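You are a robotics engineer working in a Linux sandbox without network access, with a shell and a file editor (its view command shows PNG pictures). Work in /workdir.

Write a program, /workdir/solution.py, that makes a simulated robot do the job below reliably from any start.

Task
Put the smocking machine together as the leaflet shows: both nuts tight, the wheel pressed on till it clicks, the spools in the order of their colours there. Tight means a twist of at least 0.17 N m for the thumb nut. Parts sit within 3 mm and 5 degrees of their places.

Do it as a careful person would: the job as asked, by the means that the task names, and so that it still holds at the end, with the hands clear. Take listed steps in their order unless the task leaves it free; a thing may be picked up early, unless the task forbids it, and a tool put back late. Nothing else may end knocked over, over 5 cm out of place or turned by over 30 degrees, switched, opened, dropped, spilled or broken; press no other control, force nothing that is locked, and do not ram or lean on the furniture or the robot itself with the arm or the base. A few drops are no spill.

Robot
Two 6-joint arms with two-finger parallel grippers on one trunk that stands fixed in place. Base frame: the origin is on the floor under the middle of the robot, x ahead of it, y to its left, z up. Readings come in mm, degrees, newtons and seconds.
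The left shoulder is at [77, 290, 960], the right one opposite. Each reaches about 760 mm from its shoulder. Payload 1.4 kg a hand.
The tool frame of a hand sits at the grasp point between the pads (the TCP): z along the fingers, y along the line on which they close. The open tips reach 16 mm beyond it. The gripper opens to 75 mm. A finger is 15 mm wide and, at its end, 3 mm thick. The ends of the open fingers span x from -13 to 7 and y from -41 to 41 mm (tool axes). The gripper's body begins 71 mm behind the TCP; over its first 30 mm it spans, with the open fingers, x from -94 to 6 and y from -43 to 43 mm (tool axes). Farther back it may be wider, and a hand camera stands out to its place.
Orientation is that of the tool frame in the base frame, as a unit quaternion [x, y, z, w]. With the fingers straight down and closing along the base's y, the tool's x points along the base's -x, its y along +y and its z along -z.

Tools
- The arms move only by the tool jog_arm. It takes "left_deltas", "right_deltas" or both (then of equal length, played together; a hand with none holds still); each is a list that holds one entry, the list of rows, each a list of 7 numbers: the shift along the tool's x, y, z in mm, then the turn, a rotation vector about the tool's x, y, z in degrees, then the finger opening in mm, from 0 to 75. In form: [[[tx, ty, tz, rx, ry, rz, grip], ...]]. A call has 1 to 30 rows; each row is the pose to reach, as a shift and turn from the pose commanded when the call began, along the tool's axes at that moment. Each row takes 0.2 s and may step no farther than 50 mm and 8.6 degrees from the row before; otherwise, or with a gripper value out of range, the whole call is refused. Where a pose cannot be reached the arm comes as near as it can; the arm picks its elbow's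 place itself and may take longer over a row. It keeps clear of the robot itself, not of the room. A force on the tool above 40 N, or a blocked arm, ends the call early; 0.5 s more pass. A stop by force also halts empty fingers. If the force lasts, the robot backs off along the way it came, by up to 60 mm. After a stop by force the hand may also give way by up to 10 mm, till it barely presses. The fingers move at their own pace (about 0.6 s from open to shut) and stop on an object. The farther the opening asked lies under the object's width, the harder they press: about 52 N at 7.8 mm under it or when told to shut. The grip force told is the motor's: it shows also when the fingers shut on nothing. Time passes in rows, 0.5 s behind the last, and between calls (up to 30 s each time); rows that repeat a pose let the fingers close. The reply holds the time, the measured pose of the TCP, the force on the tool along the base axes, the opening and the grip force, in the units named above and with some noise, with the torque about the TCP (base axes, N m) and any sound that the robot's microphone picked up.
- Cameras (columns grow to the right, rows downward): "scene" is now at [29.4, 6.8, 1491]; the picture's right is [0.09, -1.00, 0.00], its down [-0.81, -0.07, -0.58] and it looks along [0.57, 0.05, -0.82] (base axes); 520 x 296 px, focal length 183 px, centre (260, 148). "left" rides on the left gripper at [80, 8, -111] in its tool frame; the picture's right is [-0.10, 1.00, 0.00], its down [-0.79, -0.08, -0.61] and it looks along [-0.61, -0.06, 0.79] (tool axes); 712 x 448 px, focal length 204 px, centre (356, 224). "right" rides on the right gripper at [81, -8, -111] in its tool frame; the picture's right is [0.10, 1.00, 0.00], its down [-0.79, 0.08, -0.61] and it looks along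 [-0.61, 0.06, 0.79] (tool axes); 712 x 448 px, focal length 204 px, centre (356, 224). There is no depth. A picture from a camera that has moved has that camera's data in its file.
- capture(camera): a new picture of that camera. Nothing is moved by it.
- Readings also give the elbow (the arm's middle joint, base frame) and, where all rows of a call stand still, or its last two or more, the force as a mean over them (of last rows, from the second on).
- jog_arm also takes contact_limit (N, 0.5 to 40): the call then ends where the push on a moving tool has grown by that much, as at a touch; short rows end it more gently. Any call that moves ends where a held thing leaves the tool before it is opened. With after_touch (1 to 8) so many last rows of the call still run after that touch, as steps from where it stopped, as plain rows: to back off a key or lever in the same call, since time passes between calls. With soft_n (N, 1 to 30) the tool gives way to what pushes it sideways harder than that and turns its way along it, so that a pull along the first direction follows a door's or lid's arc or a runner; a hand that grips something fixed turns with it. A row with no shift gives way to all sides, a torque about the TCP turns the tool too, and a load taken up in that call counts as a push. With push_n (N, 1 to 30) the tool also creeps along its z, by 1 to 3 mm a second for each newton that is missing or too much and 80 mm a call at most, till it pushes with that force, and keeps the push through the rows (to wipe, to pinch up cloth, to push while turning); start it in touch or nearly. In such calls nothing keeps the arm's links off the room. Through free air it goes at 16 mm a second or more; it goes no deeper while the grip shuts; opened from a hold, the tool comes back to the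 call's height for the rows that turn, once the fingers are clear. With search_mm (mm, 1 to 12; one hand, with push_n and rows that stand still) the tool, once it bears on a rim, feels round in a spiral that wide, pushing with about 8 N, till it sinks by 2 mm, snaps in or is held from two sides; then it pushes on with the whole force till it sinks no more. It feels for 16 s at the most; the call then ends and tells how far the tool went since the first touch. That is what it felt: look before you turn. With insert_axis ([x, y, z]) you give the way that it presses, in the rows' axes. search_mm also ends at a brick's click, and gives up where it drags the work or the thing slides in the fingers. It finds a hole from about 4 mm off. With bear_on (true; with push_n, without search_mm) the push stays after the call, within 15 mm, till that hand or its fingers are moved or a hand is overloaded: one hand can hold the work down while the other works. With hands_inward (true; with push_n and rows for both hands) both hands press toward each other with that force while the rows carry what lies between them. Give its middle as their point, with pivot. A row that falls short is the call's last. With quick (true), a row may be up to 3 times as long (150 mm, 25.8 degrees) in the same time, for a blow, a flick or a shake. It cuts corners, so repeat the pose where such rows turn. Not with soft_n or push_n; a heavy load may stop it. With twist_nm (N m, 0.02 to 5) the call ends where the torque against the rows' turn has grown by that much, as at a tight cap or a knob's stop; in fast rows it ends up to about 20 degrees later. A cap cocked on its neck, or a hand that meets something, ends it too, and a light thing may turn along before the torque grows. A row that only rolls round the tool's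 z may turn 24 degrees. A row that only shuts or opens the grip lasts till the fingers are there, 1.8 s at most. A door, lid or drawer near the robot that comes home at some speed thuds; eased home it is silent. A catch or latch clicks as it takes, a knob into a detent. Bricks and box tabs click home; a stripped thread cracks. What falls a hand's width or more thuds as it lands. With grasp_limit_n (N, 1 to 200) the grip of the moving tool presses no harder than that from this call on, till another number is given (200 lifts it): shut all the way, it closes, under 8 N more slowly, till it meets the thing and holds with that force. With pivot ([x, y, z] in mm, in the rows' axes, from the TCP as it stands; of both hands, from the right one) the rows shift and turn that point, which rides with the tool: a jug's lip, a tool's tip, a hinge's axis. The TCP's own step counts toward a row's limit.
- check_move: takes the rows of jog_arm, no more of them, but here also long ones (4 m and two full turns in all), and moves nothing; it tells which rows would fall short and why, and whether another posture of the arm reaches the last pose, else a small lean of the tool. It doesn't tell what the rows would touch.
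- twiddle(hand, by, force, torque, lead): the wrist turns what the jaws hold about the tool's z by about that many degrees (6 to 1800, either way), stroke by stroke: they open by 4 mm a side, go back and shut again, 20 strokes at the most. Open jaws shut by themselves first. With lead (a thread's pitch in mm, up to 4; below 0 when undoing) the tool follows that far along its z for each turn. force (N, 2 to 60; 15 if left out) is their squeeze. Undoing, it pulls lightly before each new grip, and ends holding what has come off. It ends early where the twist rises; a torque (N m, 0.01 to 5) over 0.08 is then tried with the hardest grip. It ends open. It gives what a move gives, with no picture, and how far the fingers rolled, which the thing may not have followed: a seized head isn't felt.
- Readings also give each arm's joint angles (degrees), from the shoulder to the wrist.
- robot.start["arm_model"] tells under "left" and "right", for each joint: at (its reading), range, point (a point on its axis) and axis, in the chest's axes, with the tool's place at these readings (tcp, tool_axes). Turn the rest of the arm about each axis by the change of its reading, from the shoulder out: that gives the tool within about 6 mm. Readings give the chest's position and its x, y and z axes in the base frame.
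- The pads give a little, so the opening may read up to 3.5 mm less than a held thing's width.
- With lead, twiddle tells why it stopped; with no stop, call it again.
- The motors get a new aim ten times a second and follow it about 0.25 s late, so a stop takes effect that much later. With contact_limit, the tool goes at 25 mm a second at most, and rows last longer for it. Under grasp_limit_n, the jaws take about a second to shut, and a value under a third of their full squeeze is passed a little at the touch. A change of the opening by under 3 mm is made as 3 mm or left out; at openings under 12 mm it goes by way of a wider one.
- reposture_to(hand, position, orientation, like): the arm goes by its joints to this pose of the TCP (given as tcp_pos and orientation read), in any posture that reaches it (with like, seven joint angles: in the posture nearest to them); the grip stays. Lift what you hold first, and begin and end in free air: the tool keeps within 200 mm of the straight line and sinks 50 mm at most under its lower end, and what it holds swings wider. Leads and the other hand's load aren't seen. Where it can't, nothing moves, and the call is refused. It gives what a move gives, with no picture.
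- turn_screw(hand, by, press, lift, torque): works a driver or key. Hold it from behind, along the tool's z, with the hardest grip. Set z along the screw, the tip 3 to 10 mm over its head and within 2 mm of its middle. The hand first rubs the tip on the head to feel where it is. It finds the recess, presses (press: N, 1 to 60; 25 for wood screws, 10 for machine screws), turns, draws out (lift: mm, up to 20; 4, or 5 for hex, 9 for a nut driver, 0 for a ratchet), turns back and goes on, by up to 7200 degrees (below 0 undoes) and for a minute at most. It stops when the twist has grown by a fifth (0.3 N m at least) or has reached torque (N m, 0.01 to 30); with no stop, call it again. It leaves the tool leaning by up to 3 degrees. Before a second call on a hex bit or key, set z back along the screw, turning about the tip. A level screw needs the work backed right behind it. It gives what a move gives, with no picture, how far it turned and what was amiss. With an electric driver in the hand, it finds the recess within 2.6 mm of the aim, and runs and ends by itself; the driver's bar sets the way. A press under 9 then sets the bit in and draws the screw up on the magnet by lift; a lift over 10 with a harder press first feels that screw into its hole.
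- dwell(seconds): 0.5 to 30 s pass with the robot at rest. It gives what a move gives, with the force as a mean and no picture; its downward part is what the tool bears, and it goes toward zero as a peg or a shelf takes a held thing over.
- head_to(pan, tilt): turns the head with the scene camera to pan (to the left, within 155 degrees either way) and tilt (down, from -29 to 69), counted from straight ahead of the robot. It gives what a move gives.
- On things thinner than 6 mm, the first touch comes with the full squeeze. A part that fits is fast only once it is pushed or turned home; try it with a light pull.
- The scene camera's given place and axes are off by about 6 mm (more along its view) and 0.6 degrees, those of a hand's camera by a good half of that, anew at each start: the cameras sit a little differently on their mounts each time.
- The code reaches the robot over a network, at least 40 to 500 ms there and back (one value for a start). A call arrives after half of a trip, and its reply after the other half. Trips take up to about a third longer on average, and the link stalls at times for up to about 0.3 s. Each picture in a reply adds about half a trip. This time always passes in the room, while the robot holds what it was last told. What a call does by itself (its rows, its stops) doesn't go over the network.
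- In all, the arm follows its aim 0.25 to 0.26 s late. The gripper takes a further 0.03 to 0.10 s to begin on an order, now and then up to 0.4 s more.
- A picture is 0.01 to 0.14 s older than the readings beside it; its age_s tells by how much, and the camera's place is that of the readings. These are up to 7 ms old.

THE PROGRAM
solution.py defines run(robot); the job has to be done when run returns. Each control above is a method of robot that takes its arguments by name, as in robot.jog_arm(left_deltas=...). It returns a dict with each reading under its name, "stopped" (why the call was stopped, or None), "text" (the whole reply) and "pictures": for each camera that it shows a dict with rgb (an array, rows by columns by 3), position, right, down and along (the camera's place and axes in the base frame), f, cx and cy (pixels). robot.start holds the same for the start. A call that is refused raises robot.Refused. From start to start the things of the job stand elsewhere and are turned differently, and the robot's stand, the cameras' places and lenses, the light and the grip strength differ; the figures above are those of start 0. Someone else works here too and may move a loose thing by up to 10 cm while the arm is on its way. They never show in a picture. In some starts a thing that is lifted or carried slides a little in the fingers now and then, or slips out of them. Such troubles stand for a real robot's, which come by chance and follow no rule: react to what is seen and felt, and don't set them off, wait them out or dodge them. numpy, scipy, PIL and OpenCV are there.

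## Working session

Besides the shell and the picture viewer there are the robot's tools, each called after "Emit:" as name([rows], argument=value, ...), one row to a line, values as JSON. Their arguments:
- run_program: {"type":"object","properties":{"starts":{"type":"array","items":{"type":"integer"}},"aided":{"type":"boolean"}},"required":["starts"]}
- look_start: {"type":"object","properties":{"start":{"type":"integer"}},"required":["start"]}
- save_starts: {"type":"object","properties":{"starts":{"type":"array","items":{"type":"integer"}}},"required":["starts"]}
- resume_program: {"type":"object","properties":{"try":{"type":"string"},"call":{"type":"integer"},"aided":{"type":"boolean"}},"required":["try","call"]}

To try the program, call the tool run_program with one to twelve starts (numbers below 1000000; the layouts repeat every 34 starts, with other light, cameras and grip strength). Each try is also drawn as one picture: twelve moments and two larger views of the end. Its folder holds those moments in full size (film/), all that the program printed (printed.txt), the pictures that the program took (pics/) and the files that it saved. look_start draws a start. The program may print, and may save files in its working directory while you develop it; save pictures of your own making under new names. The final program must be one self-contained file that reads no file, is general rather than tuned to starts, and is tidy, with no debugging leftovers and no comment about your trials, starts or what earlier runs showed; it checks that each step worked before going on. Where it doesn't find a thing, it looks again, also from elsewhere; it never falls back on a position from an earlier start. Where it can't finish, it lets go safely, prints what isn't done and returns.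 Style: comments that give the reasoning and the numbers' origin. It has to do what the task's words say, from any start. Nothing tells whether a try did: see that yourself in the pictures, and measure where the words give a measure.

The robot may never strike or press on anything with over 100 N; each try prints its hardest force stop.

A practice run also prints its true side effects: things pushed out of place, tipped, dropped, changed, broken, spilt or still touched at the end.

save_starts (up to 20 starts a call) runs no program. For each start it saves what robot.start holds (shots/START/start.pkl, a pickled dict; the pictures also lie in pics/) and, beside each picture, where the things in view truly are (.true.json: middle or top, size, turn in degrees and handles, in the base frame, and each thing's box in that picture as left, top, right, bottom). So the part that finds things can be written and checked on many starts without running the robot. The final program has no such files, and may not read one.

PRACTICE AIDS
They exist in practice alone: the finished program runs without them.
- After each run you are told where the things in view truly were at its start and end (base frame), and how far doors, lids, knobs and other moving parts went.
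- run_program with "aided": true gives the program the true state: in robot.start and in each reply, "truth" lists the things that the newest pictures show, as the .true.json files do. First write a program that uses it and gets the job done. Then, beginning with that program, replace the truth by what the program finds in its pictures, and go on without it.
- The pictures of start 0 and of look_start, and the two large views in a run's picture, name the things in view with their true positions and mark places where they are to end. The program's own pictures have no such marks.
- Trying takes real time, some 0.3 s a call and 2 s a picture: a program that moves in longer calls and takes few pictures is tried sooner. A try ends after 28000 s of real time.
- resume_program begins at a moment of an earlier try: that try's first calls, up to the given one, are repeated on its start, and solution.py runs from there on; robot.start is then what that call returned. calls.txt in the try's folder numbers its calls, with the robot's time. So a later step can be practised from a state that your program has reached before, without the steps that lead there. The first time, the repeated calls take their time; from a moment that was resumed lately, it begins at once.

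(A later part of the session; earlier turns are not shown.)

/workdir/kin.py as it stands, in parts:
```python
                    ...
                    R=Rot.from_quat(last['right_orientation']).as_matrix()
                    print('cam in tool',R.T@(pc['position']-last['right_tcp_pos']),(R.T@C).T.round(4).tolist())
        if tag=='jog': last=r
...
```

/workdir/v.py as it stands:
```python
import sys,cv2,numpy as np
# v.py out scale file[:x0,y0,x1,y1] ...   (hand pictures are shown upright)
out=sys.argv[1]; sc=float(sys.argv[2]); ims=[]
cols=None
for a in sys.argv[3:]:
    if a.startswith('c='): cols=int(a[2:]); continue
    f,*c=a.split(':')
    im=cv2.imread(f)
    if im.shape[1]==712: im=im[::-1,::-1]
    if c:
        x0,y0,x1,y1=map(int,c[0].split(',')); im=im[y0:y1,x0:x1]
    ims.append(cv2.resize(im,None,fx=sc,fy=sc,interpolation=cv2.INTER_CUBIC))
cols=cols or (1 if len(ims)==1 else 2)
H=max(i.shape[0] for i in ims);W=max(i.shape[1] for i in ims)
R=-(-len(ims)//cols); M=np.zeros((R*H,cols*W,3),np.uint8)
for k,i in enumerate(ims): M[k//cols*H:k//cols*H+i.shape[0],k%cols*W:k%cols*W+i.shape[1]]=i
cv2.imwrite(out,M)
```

View /tmp/a.png

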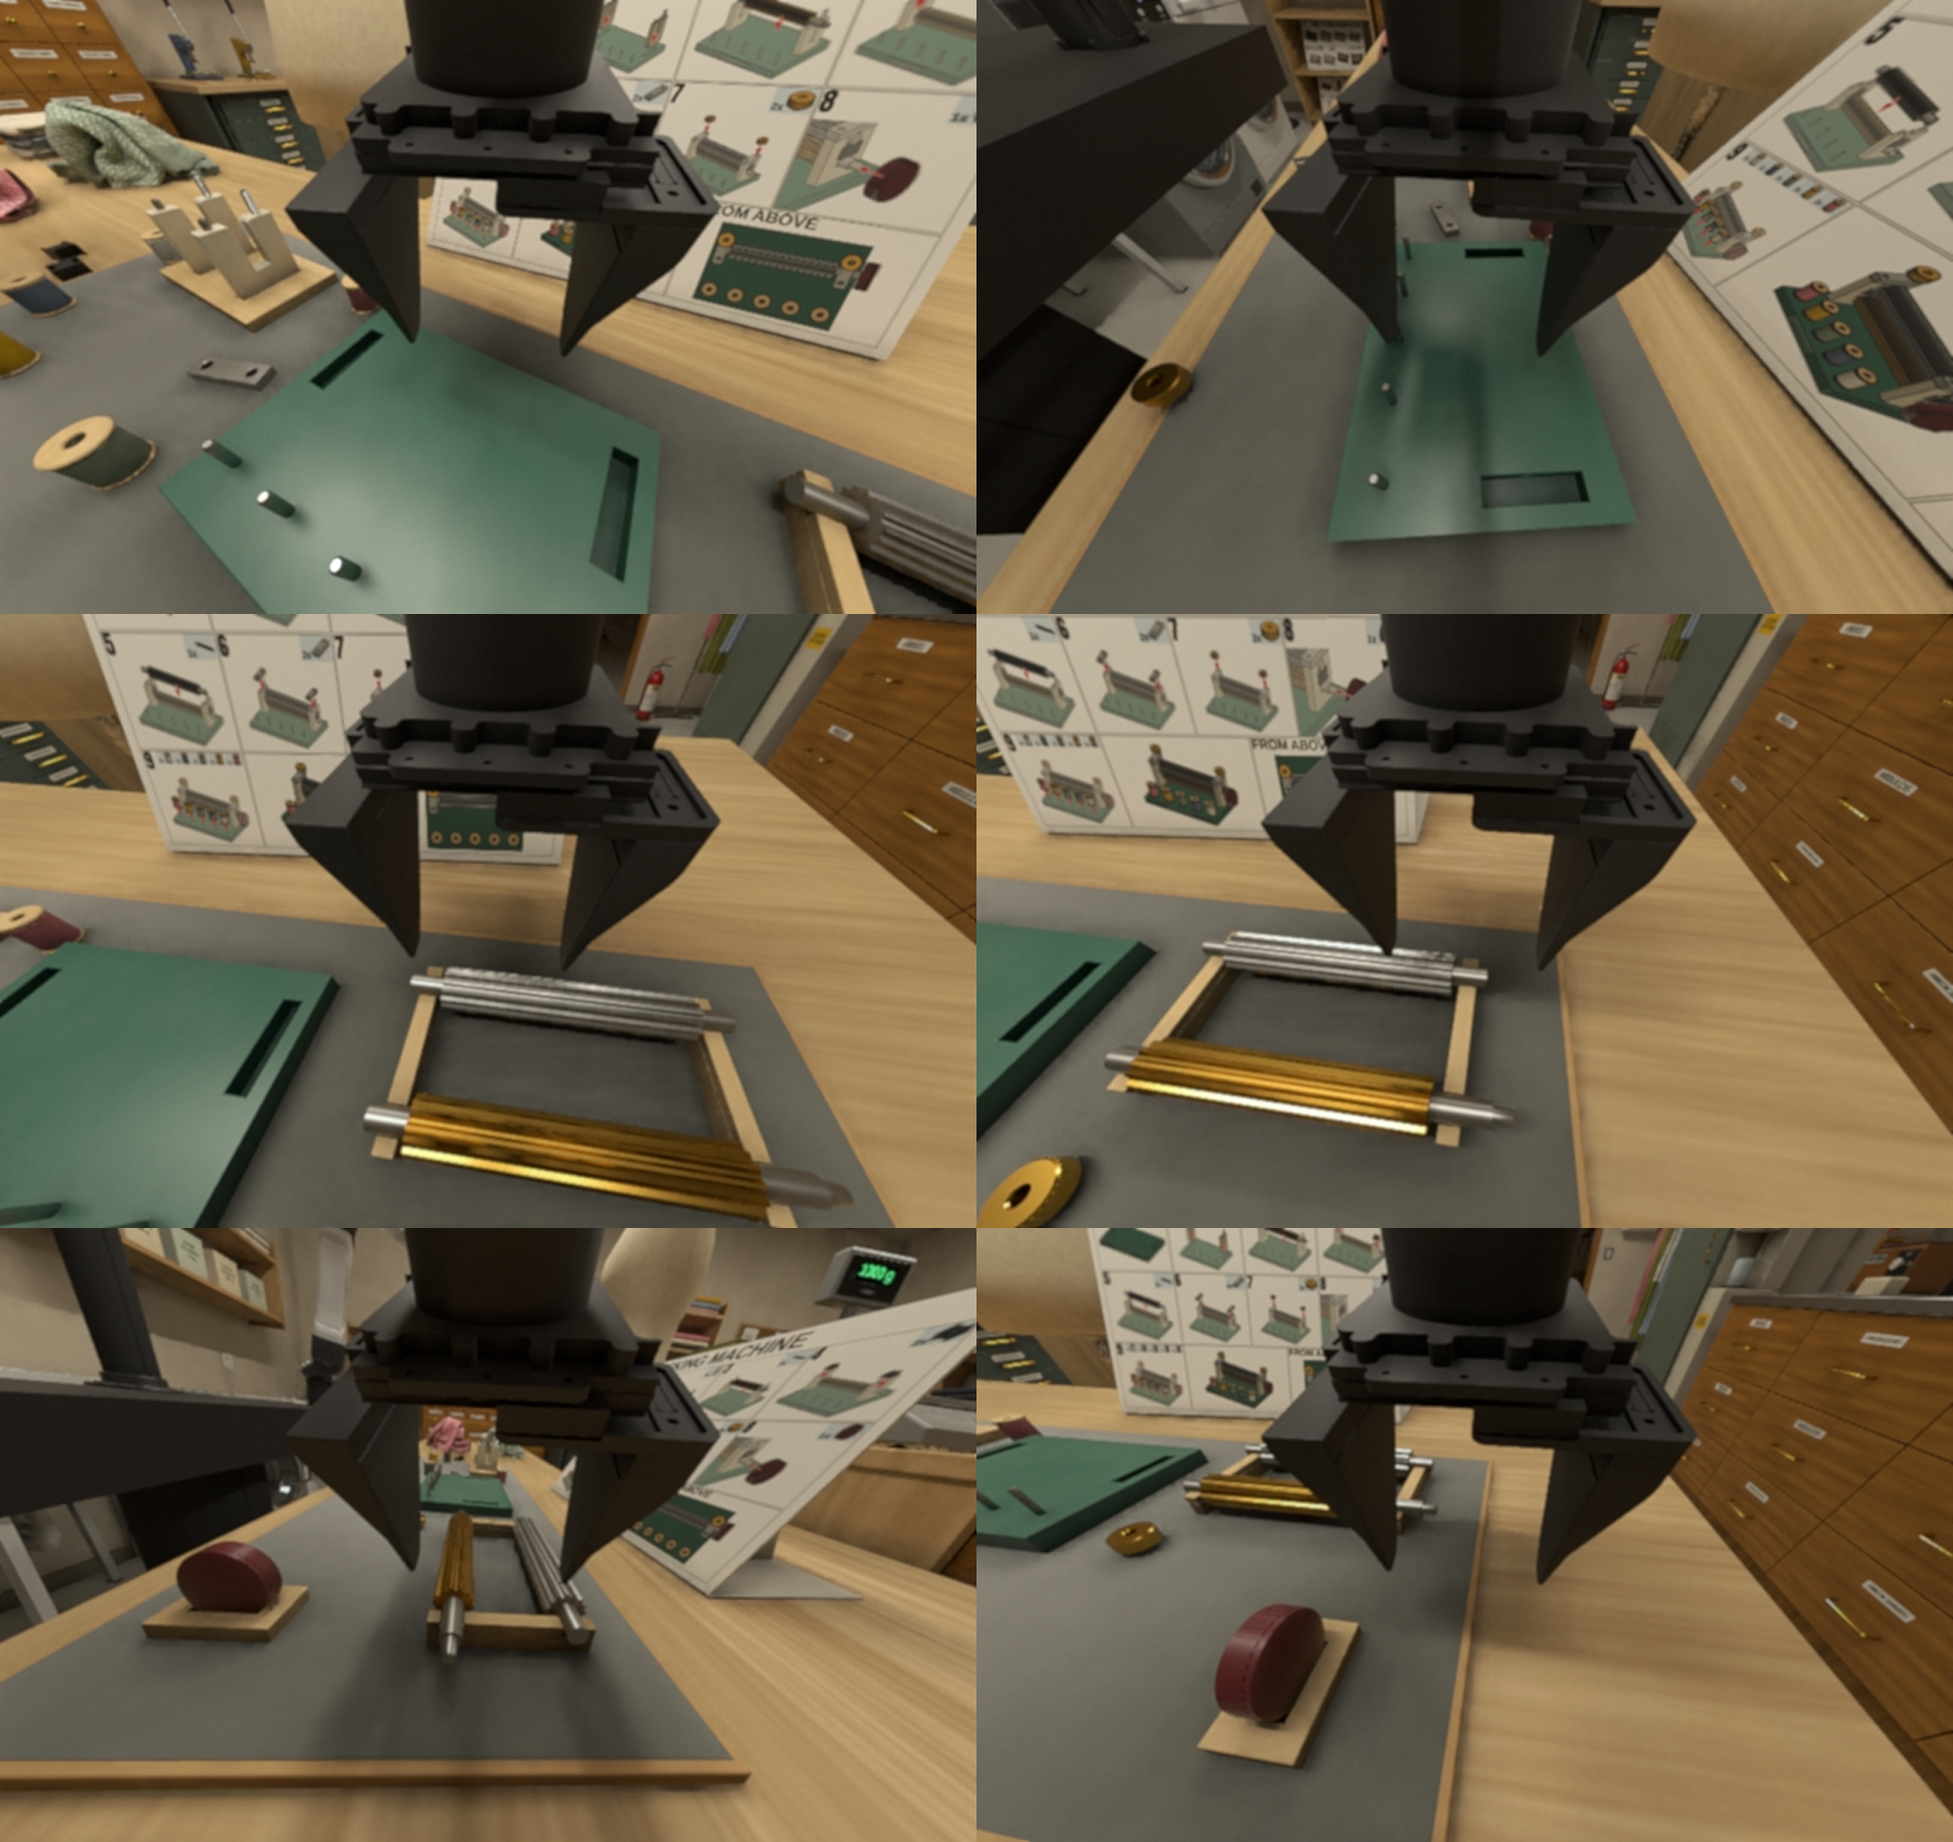

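```bash
cd /workdir; P=runs/006_start5/pics; python3 v.py /tmp/a.png 2.6 c=3 $P/081_left.png:240,210,480,410 $P/089_left.png:140,230,380,430 $P/092_left.png:240,200,480,400  $P/096_left.png:240,200,480,400 $P/103_left.png:240,248,480,448 $P/107_left.png:240,180,480,380 $P/100_left.png:240,220,480,420 $P/110_left.png:240,248,480,448 $P/060_right.png:140,248,380,448
```

```text
(no output)
```

View /tmp/a.png

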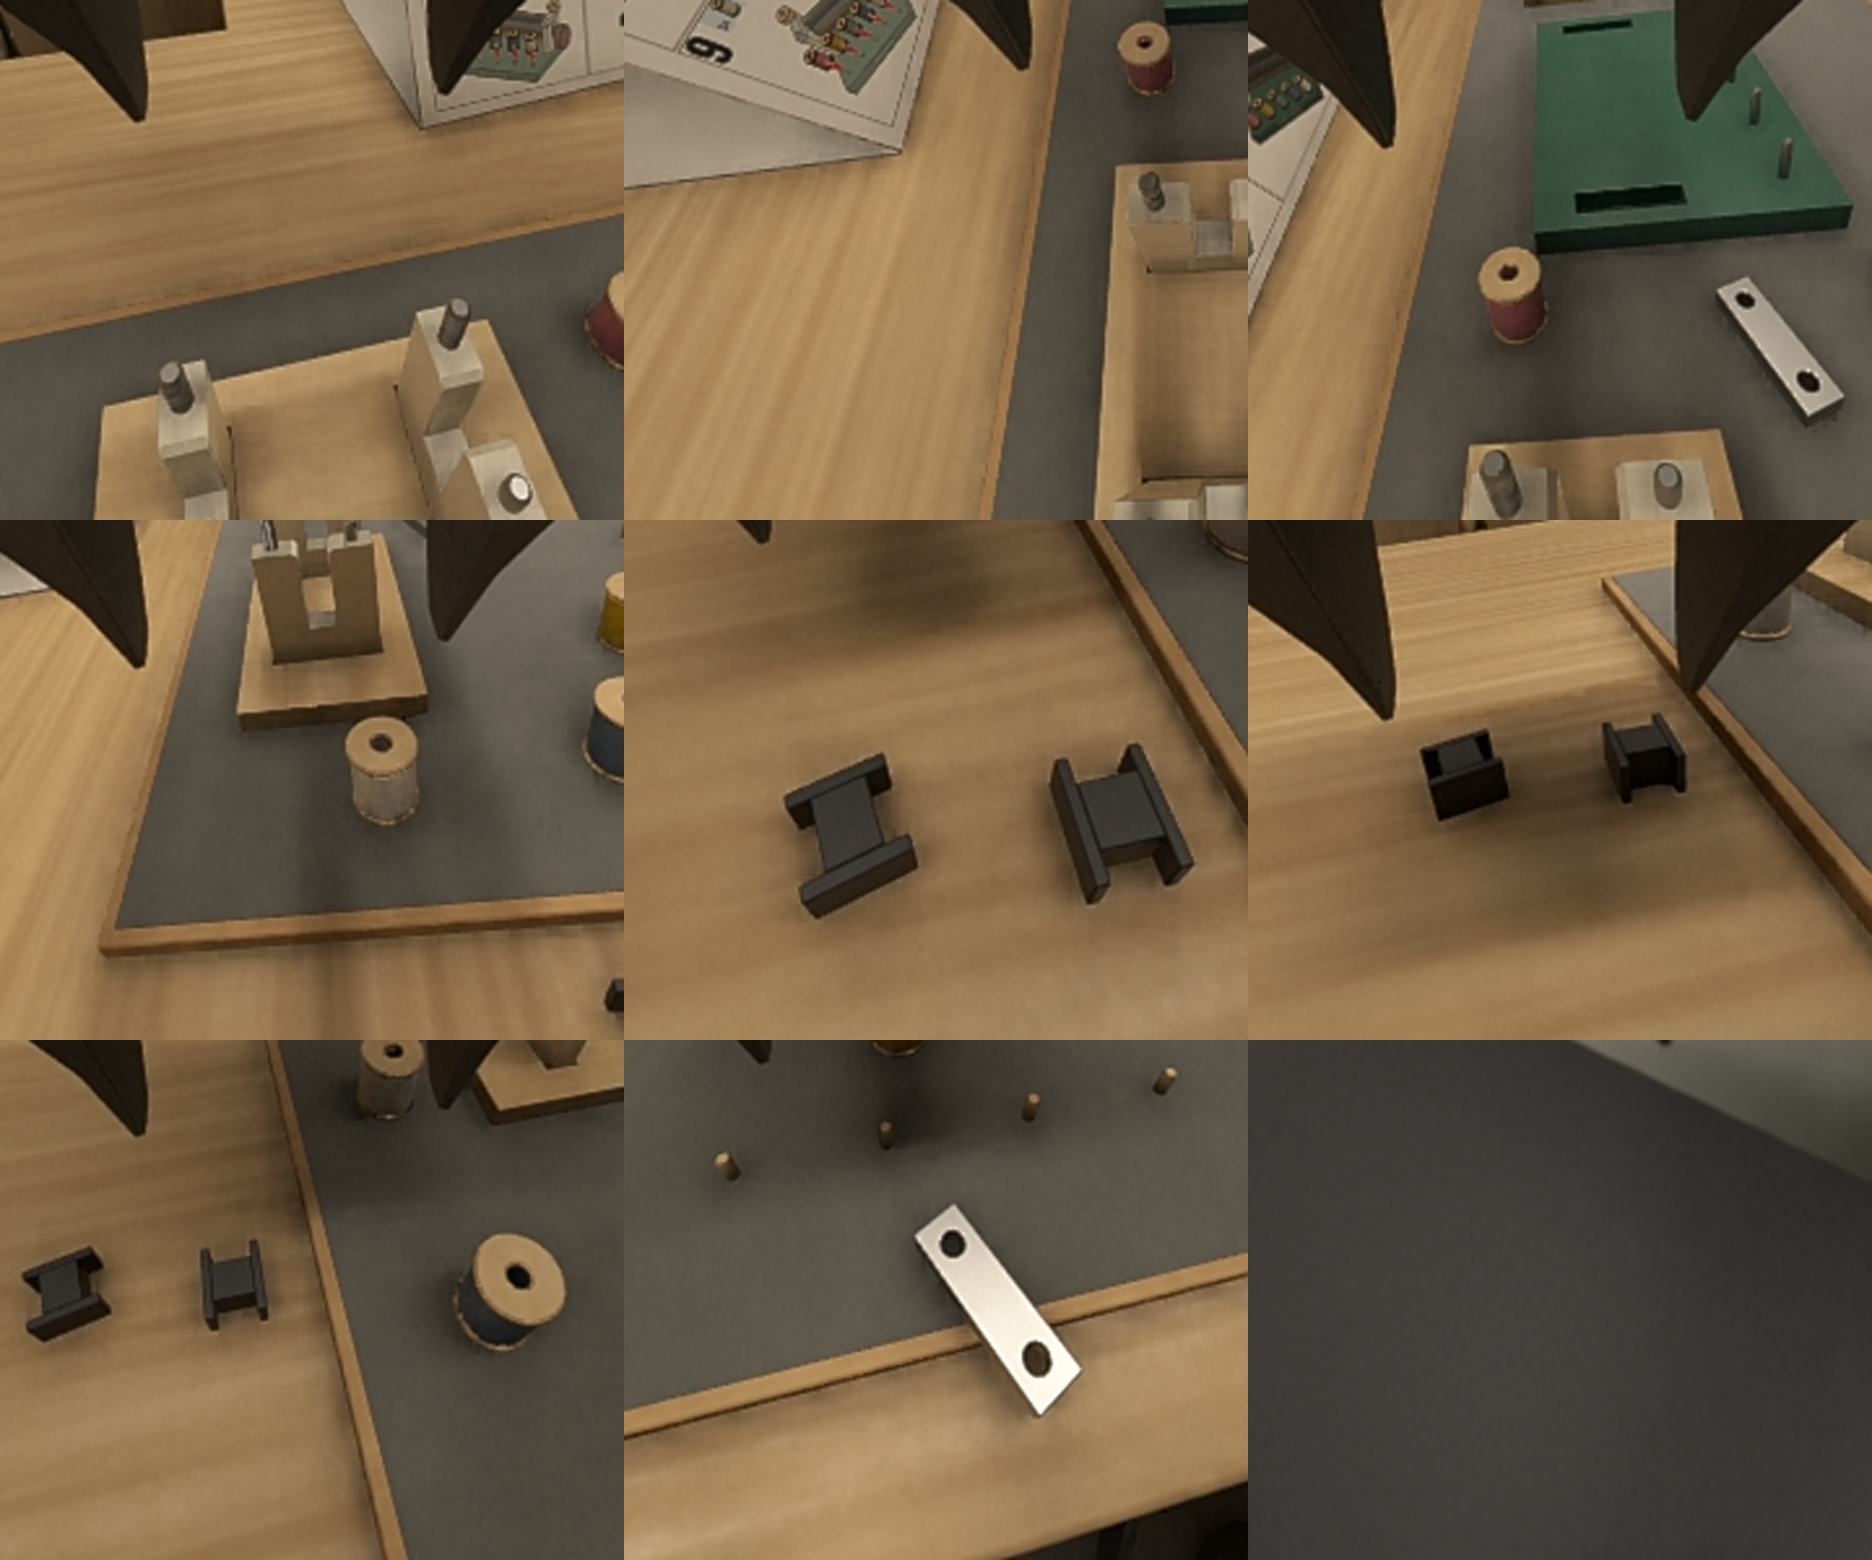

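```bash
mkdir -p /workdir/src /workdir/dev; cd /workdir; cat > src/a_geom.py <<'E'
import itertools

import cv2
import numpy as np
from scipy.spatial import ConvexHull
from scipy.spatial.transform import Rotation

# ----------------------------------------------------------------------------
# Poses: 4 x 4 matrices, millimetres and degrees
# ----------------------------------------------------------------------------

X, Y, Z = np.eye(3)


def unit(v):
    v = np.asarray(v, float)
    return v / np.maximum(np.linalg.norm(v, axis=-1, keepdims=True), 1e-12)


def norm(v):
    return float(np.linalg.norm(v))


def wrap(angle, period=360.0):
    return (angle + period / 2) % period - period / 2


def rot(axis, degrees=1.0):
    """Rotation matrix of the rotation vector axis * degrees."""
    return cv2.Rodrigues(np.radians(np.asarray(axis, float) * degrees))[0]


def rotvec(R):
    return Rotation.from_matrix(R[:3, :3]).as_rotvec(degrees=True)


def pose(p=(0, 0, 0), R=None):
    T = np.eye(4)
    T[:3, 3] = p
    if R is not None:
        T[:3, :3] = R
    return T


def inv(T):
    return pose(-T[:3, :3].T @ T[:3, 3], T[:3, :3].T)


def apply(T, points):
    return np.asarray(points, float) @ T[:3, :3].T + T[:3, 3]


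def nudge(T, step):
    """T shifted by step[:3] and turned about its own origin by step[3:], both in the outer axes."""
    return pose(T[:3, 3] + step[:3], rot(step[3:]) @ T[:3, :3])


def gap(T, ref):
    """The step that nudges ref to T."""
    return np.r_[T[:3, 3] - ref[:3, 3], rotvec(T[:3, :3] @ ref[:3, :3].T)]


def shifted(T, by):
    return pose(T[:3, 3] + by, T[:3, :3])


def turned(T, about, R):
    """T turned by R round the point `about`."""
    return pose(about + R @ (T[:3, 3] - about), R @ T[:3, :3])


def heading(v):
    return float(np.degrees(np.arctan2(v[1], v[0])))


def angle_between(a, b):
    return float(np.degrees(np.arccos(np.clip(unit(a) @ unit(b), -1, 1))))


def swing(a, b):
    """The smallest rotation that takes direction a to direction b."""
    axis = np.cross(unit(a), unit(b))
    if norm(axis) < 1e-9:
        axis = np.cross(a, X if abs(unit(a)[0]) < 0.9 else Y)
    return rot(unit(axis), angle_between(a, b))
E
cat > src/c_shape.py <<'E'
from a_geom import *
# ----------------------------------------------------------------------------
# Shapes: the edges that a camera can see, and convex solids that hide them
# ----------------------------------------------------------------------------


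class Solid:
    """A convex body, kept as its corners and its faces' planes."""

    def __init__(self, corners):
        self.corners = np.asarray(corners, float)
        self.planes = np.unique(ConvexHull(self.corners).equations.round(6), axis=0)
        self.middle = (self.corners.min(0) + self.corners.max(0)) / 2
        self.radius = np.linalg.norm(self.corners - self.middle, axis=1).max()

    def hides(self, points, eye):
        """Which points lie behind this body, seen from eye. It is thinned so as not to hide its own edges."""
        ray = eye - points
        t = np.clip(((self.middle - points) * ray).sum(1) / (ray * ray).sum(1), 0, 1)
        near = np.flatnonzero(((points + t[:, None] * ray - self.middle) ** 2).sum(1) < self.radius ** 2)
        hidden = np.zeros(len(points), bool)
        if len(near):
            height = points[near] @ self.planes[:, :3].T + self.planes[:, 3] + 0.12
            rate = ray[near] @ self.planes[:, :3].T
            t = -height / np.where(np.abs(rate) < 1e-9, 1e-9, rate)
            enter = np.where(rate <= -1e-9, t, 0).max(1).clip(0, None)
            hidden[near] = enter < np.where(rate > -1e-9, t, 1).min(1).clip(None, 1)
        return hidden

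    def distance(self, points):
        """A lower bound of the points' distance from the body; below 0 inside it."""
        return (points @ self.planes[:, :3].T + self.planes[:, 3]).max(1)


def box_corners(lo, hi):
    return np.array(list(itertools.product(*zip(lo, hi))), float)


def circle(centre, axis, radius, count):
    """Points and tangents of a circle round a coordinate axis."""
    u, v = np.roll(axis, 1), np.roll(axis, 2)
    a = (np.arange(count)[:, None] + 0.5) * 2 * np.pi / count
    return centre + radius * (np.cos(a) * u + np.sin(a) * v), np.cos(a) * v - np.sin(a) * u


class Shape:
    """A thing's edges as rows of: point, tangent, length, and a radius where the row is the axis of a round
    side, whose outline depends on the eye."""

    def __init__(self, pitch=1.0):
        self.pitch = pitch
        self.rows = np.zeros((0, 8))
        self.solids = []

    def line(self, a, b, radius=0.0):
        a, b = np.asarray(a, float), np.asarray(b, float)
        count = max(2, int(round(norm(b - a) / self.pitch)))
        t = (np.arange(count)[:, None] + 0.5) / count
        rest = np.tile(np.r_[unit(b - a), norm(b - a) / count, radius], (count, 1))
        self.rows = np.vstack([self.rows, np.hstack([a + t * (b - a), rest])])

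    def loop(self, corners):
        for a, b in zip(corners, np.roll(corners, 1, axis=0)):
            self.line(a, b)

    def rectangle(self, x0, x1, y0, y1, z):
        self.loop([(x0, y0, z), (x1, y0, z), (x1, y1, z), (x0, y1, z)])

    def rim(self, centre, axis, radius):
        count = max(12, int(round(2 * np.pi * radius / self.pitch)))
        rest = np.tile([2 * np.pi * radius / count, 0], (count, 1))
        self.rows = np.vstack([self.rows, np.hstack([*circle(np.asarray(centre), axis, radius, count), rest])])

    def box(self, lo, hi, edges=True):
        corners = box_corners(lo, hi)
        self.solids.append(Solid(corners))
        for a, b in itertools.combinations(corners, 2):
            if edges and np.count_nonzero(a - b) == 1:
                self.line(a, b)

    def prism(self, outline, y0, y1):
        """The edges of an outline in x and z, drawn out along y."""
        for y in (y0, y1):
            self.loop([(x, y, z) for x, z in outline])
        for x, z in outline:
            self.line((x, y0, z), (x, y1, z))

    def rod(self, centre, axis, radius, start, end, rims=(True, True)):
        ends = [np.asarray(centre) + axis * start, np.asarray(centre) + axis * end]
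        self.solids.append(Solid(np.vstack([circle(e, axis, radius, 16)[0] for e in ends])))
        self.line(*ends, radius)
        self.line(*ends, -radius)
        for e, drawn in zip(ends, rims):
            if drawn:
                self.rim(e, axis, radius)

    def edges(self, eye):
        """Points, tangents and lengths of all edges for an eye in the shape's frame, hidden ones too."""
        point, tangent, radius = self.rows[:, :3], self.rows[:, 3:6], self.rows[:, 7:]
        out = eye - point
        out -= tangent * (out * tangent).sum(1, keepdims=True)
        sine = np.clip(np.abs(radius) / np.maximum(np.linalg.norm(out, axis=1, keepdims=True), 1e-6), 0, 1)
        out = unit(out)
        point = point + radius * np.sqrt(1 - sine ** 2) * np.cross(tangent, out) + np.abs(radius) * sine * out
        return point, tangent, self.rows[:, 6]

    def hides(self, points, eye):
        hidden = np.zeros(len(points), bool)
        for solid in self.solids:
            hidden |= solid.hides(points, eye)
        return hidden

    def corners(self):
        return np.vstack([s.corners for s in self.solids])
E
cat > src/e_view.py <<'E'
from c_shape import *
# ----------------------------------------------------------------------------
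# Pictures, and fitting shapes to their edges
# ----------------------------------------------------------------------------

DIRECTIONS = 12  # bins of edge direction in the maps for coarse searches


def sample(image, uv):
    uv = uv.astype(np.float32)
    return cv2.remap(image, uv[..., 0], uv[..., 1], cv2.INTER_LINEAR, borderMode=cv2.BORDER_REPLICATE)


class View:
    """A picture, its camera's pose (axes: right, down, along) and the (shape, pose) pairs that ride with it."""

    def __init__(self, picture):
        self.rgb = np.asarray(picture["rgb"], np.uint8)
        axes = np.array([picture["right"], picture["down"], picture["along"]], float).T
        self.told = pose(picture["position"], Rotation.from_matrix(axes).as_matrix())
        self.T = self.told.copy()
        self.f = float(picture["f"])
        self.centre = np.array([picture["cx"], picture["cy"]]) - 0.5  # pixel indices count from a pixel's middle
        self.size = np.array(self.rgb.shape[1::-1])
        self.riders = []
        # Steps are taken in the logarithm, so that they count alike in light and shade; the 25 keeps
        # the grain of black areas down. Colour is weighted up, since shading doesn't change it.
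        log = np.log(cv2.GaussianBlur(self.rgb.astype(np.float32), (0, 0), 0.6) + 25)
        self.tone = log @ np.float32([[0.3, 1.2, 0.5], [0.5, -1.2, 0.5], [0.2, 0, -1.0]])
        self.maps = {}

    def project(self, points, T=None):
        """Pixels and depths of points in the base frame, for the camera at T."""
        local = apply(inv(self.T if T is None else T), points)
        return self.centre + self.f * local[..., :2] / np.maximum(local[..., 2:], 1e-3), local[..., 2]

    def rays(self, uv):
        uv = (np.asarray(uv, float) - self.centre) / self.f
        return unit(np.concatenate([uv, np.ones_like(uv[..., :1])], -1) @ self.T[:3, :3].T)

    def on_level(self, uv, z):
        ray = self.rays(uv)
        return self.T[:3, 3] + ray * (z - self.T[2, 3]) / np.minimum(ray[..., 2:], -1e-3)

    def inside(self, uv, border=3):
        return ((uv >= border) & (uv <= self.size - 1 - border)).all(-1)

    def hidden(self, points, things):
        """Which points are behind the things, or behind what rides with the camera."""
        hidden = np.zeros(len(points), bool)
        for shape, T in list(things) + [(s, self.T @ T) for s, T in self.riders]:
            rest = np.flatnonzero(~hidden)
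            back = inv(T)
            hidden[rest] = shape.hides(apply(back, points[rest]), apply(back, self.T[:3, 3]))
        return hidden

    def edges(self, things, others=()):
        """The visible edge points of things (base frame), their tangents, and their lengths in pixels."""
        parts = []
        for shape, T in things:
            point, tangent, length = shape.edges(apply(inv(T), self.T[:3, 3]))
            parts.append(np.c_[apply(T, point), tangent @ T[:3, :3].T, length])
        rows = np.vstack(parts)
        uv, depth = self.project(rows[:, :3])
        pixels = np.linalg.norm(self.project(rows[:, :3] + rows[:, 3:6] * rows[:, 6:])[0] - uv, axis=1)
        # About one point for every 1.5 pixels of edge is all that the picture can tell apart.
        keep = (depth > 20) & self.inside(uv) & (np.diff(np.floor(np.cumsum(pixels.clip(0, 1.5)) / 1.5), prepend=0) > 0)
        rows, pixels = rows[keep], pixels[keep].clip(1.5, 4)
        keep = ~self.hidden(rows[:, :3], list(things) + list(others))
        return rows[keep, :3], rows[keep, 3:6], pixels[keep]

    def normals(self, points, tangents):
        uv = self.project(points)[0]
        along = unit(self.project(points + tangents * 0.1)[0] - uv)
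        return uv, np.stack([-along[..., 1], along[..., 0]], -1)

    def steps(self, uv, normal, reach):
        """Offsets along each normal, and the strength of the picture's step at each."""
        offsets = np.arange(-reach - 1, reach + 1.01, 0.5)
        line = uv[:, None] + normal[:, None] * offsets[:, None]
        along = normal[:, None, ::-1] * [1, -1]
        profile = sum(sample(self.tone, line + along * k) for k in (-1, 0, 1)) / 3
        return offsets[1:-1], np.linalg.norm(profile[:, 2:] - profile[:, :-2], axis=2)

    def peaks(self, uv, normal, reach):
        """The steps along each normal: offsets to a fraction of a pixel, and strengths from 0 to 1."""
        offsets, step = self.steps(uv, normal, reach)
        left, mid, right = step[:, :-2], step[:, 1:-1], step[:, 2:]
        top = (mid > left) & (mid >= right)
        offset = offsets[1:-1] + 0.25 * top * (right - left) / np.maximum(2 * mid - left - right, 1e-6)
        return offset, top * mid ** 2 / (mid ** 2 + 0.05 ** 2)

    def edge_maps(self, blur):
        """For each direction, how near a pixel is to an edge that runs so, less what chance gives there."""
        if blur not in self.maps:
            gx, gy = (cv2.Sobel(self.tone, cv2.CV_32F, *d, scale=1 / 8) for d in ((1, 0), (0, 1)))
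            xx, xy, yy = (gx * gx).sum(2), (gx * gy).sum(2), (gy * gy).sum(2)
            across = 0.5 * np.arctan2(2 * xy, xx - yy)
            power = xx + yy
            strength = power / (power + 0.03 ** 2 + 1.5 * cv2.GaussianBlur(power, (0, 0), 2))
            maps = []
            for k in range(DIRECTIONS):
                m = strength * np.maximum(np.cos(2 * (across - k * np.pi / DIRECTIONS)), 0) ** 3
                m = cv2.GaussianBlur(m.astype(np.float32), (0, 0), blur) * np.sqrt(1 + blur ** 2)
                maps.append(m - 0.7 * cv2.GaussianBlur(m, (0, 0), 3 * blur + 2))
            self.maps[blur] = np.array(maps, np.float32)
        return self.maps[blur]

    def match(self, points, tangents, weights, blur):
        """Coarse scores of many sets of edge points (last two axes: point, xyz) at once."""
        uv, normal = self.normals(points, tangents)
        k = np.round(np.arctan2(normal[..., 1], normal[..., 0]) * DIRECTIONS / np.pi).astype(int) % DIRECTIONS
        at = np.round(uv).clip(0, self.size - 1).astype(int)
        return (self.edge_maps(blur)[k, at[..., 1], at[..., 0]] * self.inside(uv)) @ weights


def edge_equations(view, points, tangents, weights, origin, spread):
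    """Normal equations for a small move (mm, and degrees about origin) that lays the points on the picture's
    edges, looked for within about `spread` pixels; and the length of edge that is found already."""
    if len(points) == 0:
        return np.zeros((6, 6)), np.zeros(6), 0.0
    uv, normal = view.normals(points, tangents)
    offset, strength = view.peaks(uv, normal, np.ceil(2.5 * spread))
    fit = strength * np.exp(-0.5 * (offset / spread) ** 2)
    best = fit.argmax(1)[:, None]
    miss, fit = np.take_along_axis(offset, best, 1)[:, 0], np.take_along_axis(fit, best, 1)[:, 0]
    depth = view.project(points)[1][:, None]
    slope = np.c_[view.f * normal, -(normal * (uv - view.centre)).sum(1)] / depth @ view.T[:3, :3].T
    J = np.c_[slope, np.radians(np.cross(points - origin, slope))]
    # Errors along an edge go together over some 8 pixels, and are about half the spread.
    w = fit * weights / 8 / (0.5 * spread) ** 2
    return J.T @ (J * w[:, None]), J.T @ (w * miss), float(fit @ weights)


def belief(shift, turn, R=None):
    """The information matrix of a pose known to these deviations (mm, degrees) along the axes R."""
    axes = np.kron(np.eye(2), np.eye(3) if R is None else R[:3, :3])
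    return axes @ np.diag(np.r_[np.ones(3) * shift, np.ones(3) * turn] ** -2.0) @ axes.T


class Fit:
    """A fitted pose, its information matrix, and how many of the pixels of edge in view were found."""

    def __init__(self, T, information, found, visible):
        self.T, self.information, self.found, self.visible = T, information, found, visible
        self.share = found / max(visible, 1.0)


def fit_thing(views, shape, start, prior, information, others=(), spreads=(3, 2, 1.4, 1, 0.8)):
    """The pose of shape that agrees best with the views and with the prior pose."""
    T = start
    for spread in spreads:
        seen = [(v, *v.edges([(shape, T)], others)) for v in views]
        back = inv(T)
        for _ in range(3):
            move = T @ back
            H, g, found = information.copy(), information @ gap(prior, T), 0.0
            for view, points, tangents, weights in seen:
                h, b, f = edge_equations(view, apply(move, points), tangents @ move[:3, :3].T, weights, T[:3, 3], spread)
                H, g, found = H + h, g + b, found + f
            T = nudge(T, np.linalg.solve(H, g))
    return Fit(T, H, found, sum(s[3].sum() for s in seen))


def fit_camera(view, things, start, prior, information, others=(), spreads=(4, 2.5, 1.5, 1, 0.8)):
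    """Sets the view's pose so that it agrees best with the standing things and with the prior pose."""
    view.T = start
    for spread in spreads:
        points, tangents, weights = view.edges(things, others)
        for _ in range(3):
            h, b, found = edge_equations(view, points, tangents, weights, view.T[:3, 3], spread)
            view.T = nudge(view.T, np.linalg.solve(information + h, information @ gap(prior, view.T) - b))
    return Fit(view.T, information + h, found, weights.sum())
E
cat > dev/util.py <<'E'
import sys,json,glob,pickle,os
sys.path.insert(0,'/workdir/src'); sys.path.insert(0,'/workdir')
from e_view import *
np.set_printoptions(precision=2,suppress=True,linewidth=170)
def loadpic(f):
    d=json.load(open(f[:-4]+'.json')); d['rgb']=cv2.imread(f)[...,::-1].copy(); return d
def load(f): return View(loadpic(f))
def overlay(v,things,sc=3,crop=None,others=(),around=None,color=(0,255,255)):
    im=cv2.resize(v.rgb[...,::-1],None,fx=sc,fy=sc,interpolation=cv2.INTER_CUBIC)
    if things:
        p,t,w=v.edges(things,others); uv=(v.project(p)[0]+0.5)*sc-0.5
        for a in np.round(uv).astype(int): im[a[1],a[0]]=color
    if around is not None:
        c=v.project(np.array(around[0],float))[0]; r=around[1]
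        x0=int(np.clip(c[0]-r,0,v.size[0]-2*r));y0=int(np.clip(c[1]-r,0,v.size[1]-2*r)); crop=(x0,y0,x0+2*r,y0+2*r)
    if crop: im=im[int(crop[1]*sc):int(crop[3]*sc),int(crop[0]*sc):int(crop[2]*sc)]
    return np.ascontiguousarray(im[::-1,::-1] if v.size[0]==712 else im)
def sheet(ims,cols,out='/tmp/a.png'):
    H=max(i.shape[0] for i in ims);W=max(i.shape[1] for i in ims)
    R=-(-len(ims)//cols); M=np.zeros((R*H,cols*W,3),np.uint8)
    for k,i in enumerate(ims): M[k//cols*H:k//cols*H+i.shape[0],k%cols*W:k%cols*W+i.shape[1]]=i
    cv2.imwrite(out,M)
def label(im,t):
    im=np.ascontiguousarray(im); cv2.putText(im,str(t),(3,14),0,.5,(0,0,0),3); cv2.putText(im,str(t),(3,14),0,.5,(0,255,255),1); return im
def ortho(v,o,e1,e2,r1,r2,sc=5,grid=10):
    """picture on the plane o+a*e1+b*e2; a to the right, b up"""
    a=np.arange(r1[0],r1[1],1/sc); b=np.arange(r2[1],r2[0],-1/sc)
    P=np.array(o,float)+a[None,:,None]*np.array(e1)+b[:,None,None]*np.array(e2)
    uv=v.project(P)[0].astype('f4')
    im=cv2.remap(v.rgb[...,::-1].copy(),uv[...,0],uv[...,1],cv2.INTER_CUBIC)
    if grid:
        for g in np.arange(np.ceil(r1[0]/grid)*grid,r1[1],grid):
            i=int(round((g-r1[0])*sc)); im[::4,min(i,im.shape[1]-1)]=(255,255,0); cv2.putText(im,'%d'%g,(i+1,im.shape[0]-3),0,.35,(0,255,255))
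        for g in np.arange(np.ceil(r2[0]/grid)*grid,r2[1],grid):
            i=int(round((r2[1]-g)*sc)); im[min(i,im.shape[0]-1),::4]=(255,255,0); cv2.putText(im,'%d'%g,(1,i-2),0,.35,(0,255,255))
    return im
E
cat > dev/t1.py <<'E'
from util import *
s=Shape(3)
s.box((-70,-100,749),(70,100,764))
s.box((-190,-400,740),(130,400,748.5))
B=pose((410,0,0))
ims=[]
for f in ['008_scene','011_right','019_right','027_right','077_left','092_left']:
    v=load(f'runs/006_start5/pics/{f}.png'); ims.append(overlay(v,[(s,B)],1))
sheet(ims,2)
E
PYTHONPATH=dev python3 dev/t1.py
```

```text
Traceback (most recent call last):
  File "/workdir/dev/t1.py", line 1, in <module>
    from util import *
  File "/workdir/dev/util.py", line 3, in <module>
    from e_view import *
  File "/workdir/src/e_view.py", line 1, in <module>
    from c_shape import *
  File "/workdir/src/c_shape.py", line 1, in <module>
    from a_geom import *
  File "/workdir/src/a_geom.py", line 3, in <module>
    import cv2
ModuleNotFoundError: No module named 'cv2'
```

View /tmp/a.png

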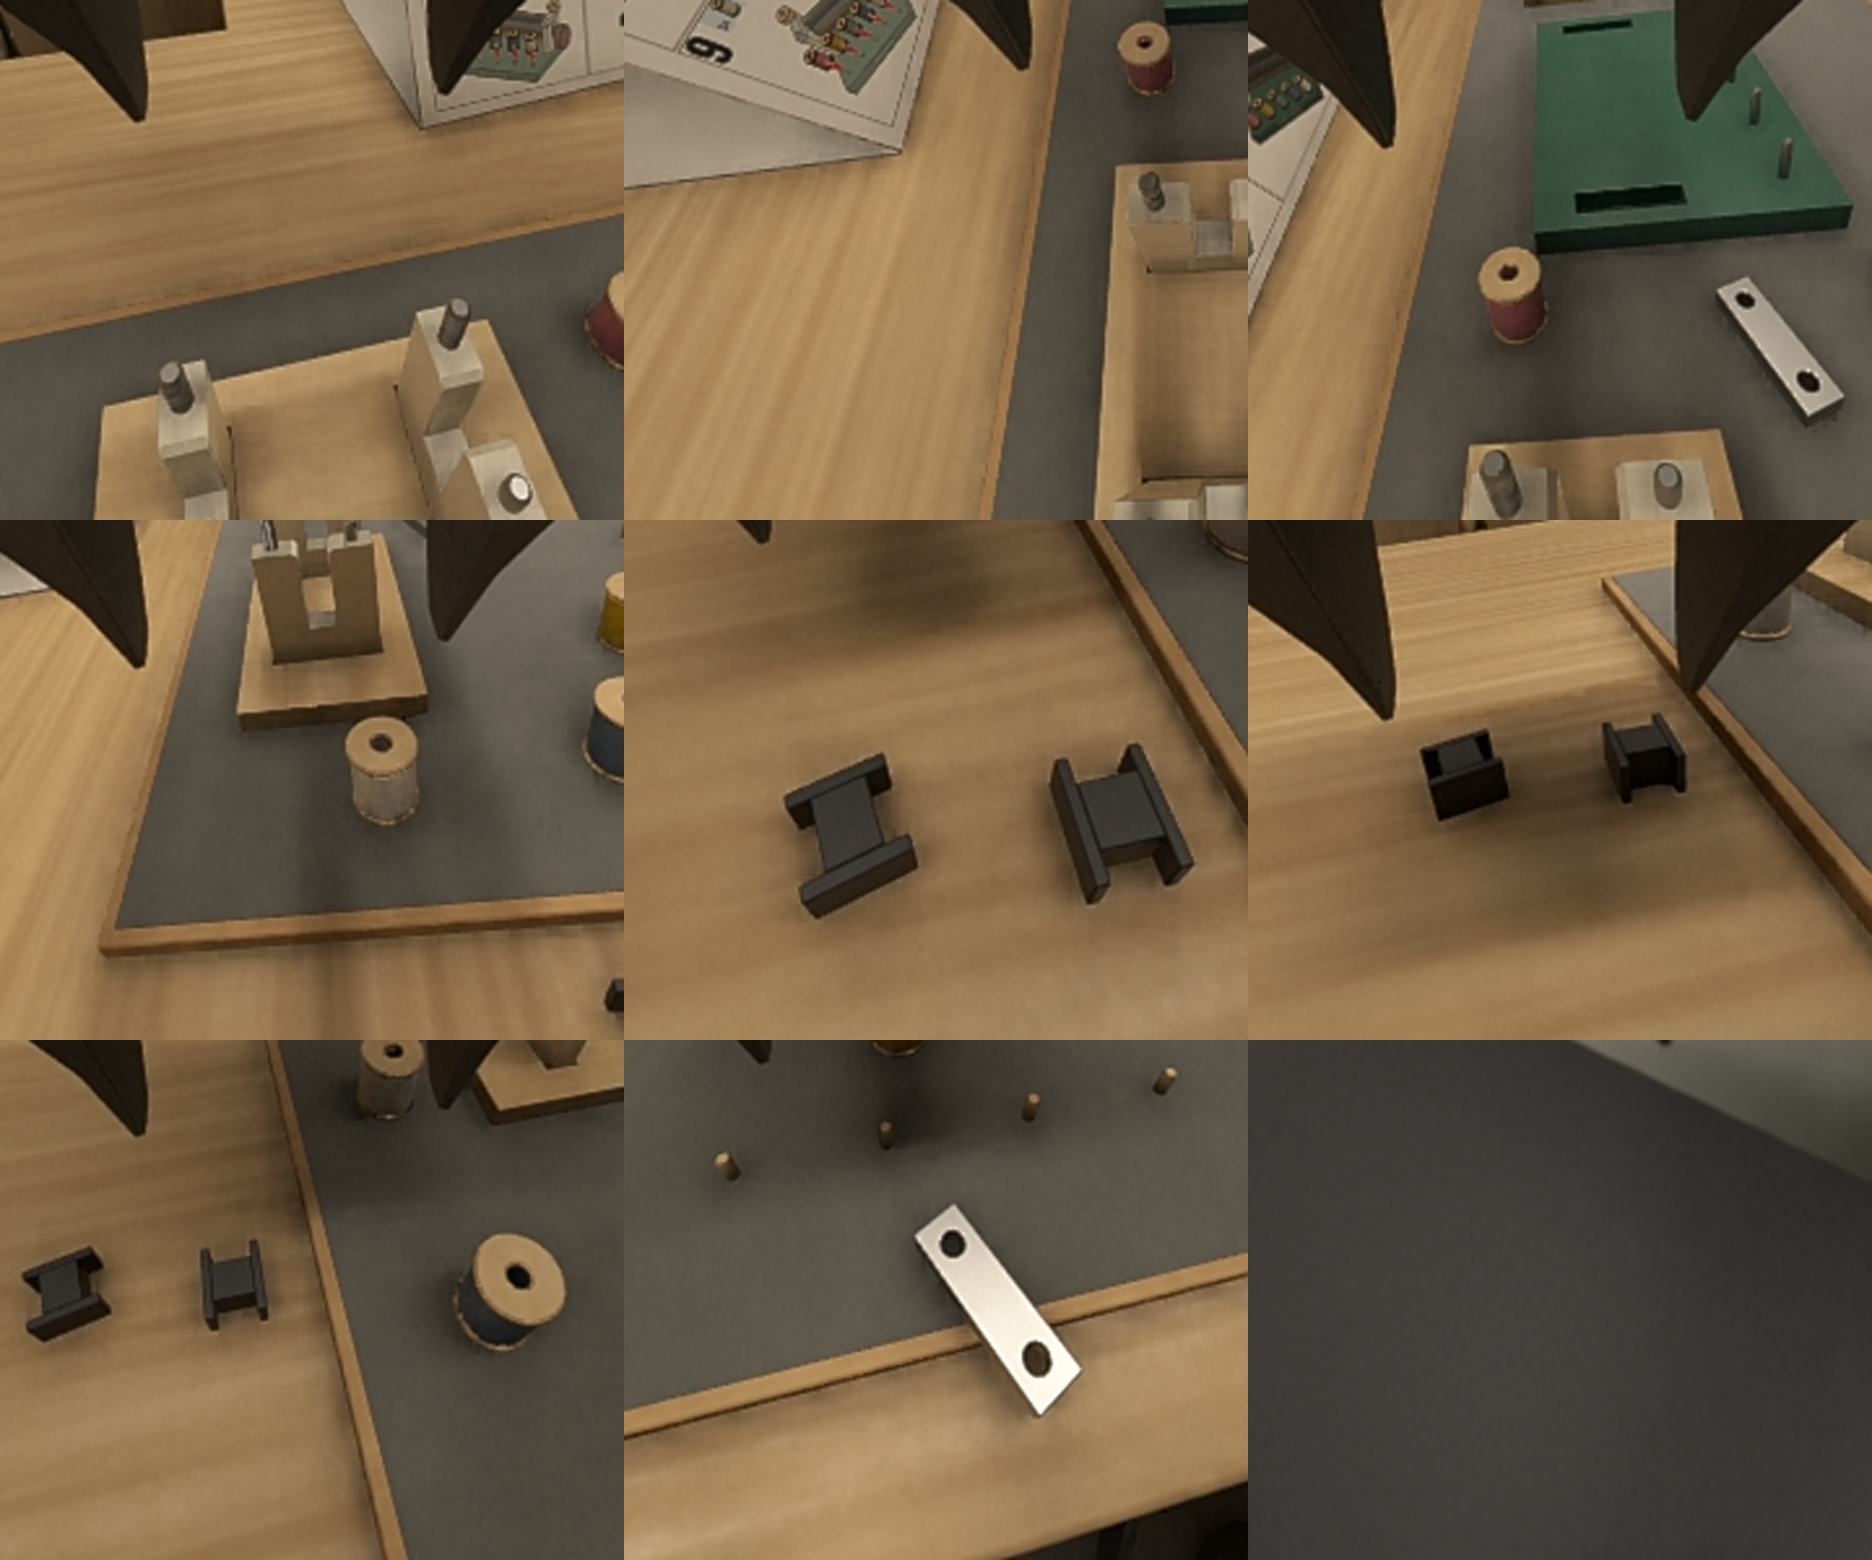

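```bash
cd /workdir; rm /tmp/a.png; python3 dev/t1.py
```

```text
(no output)
```

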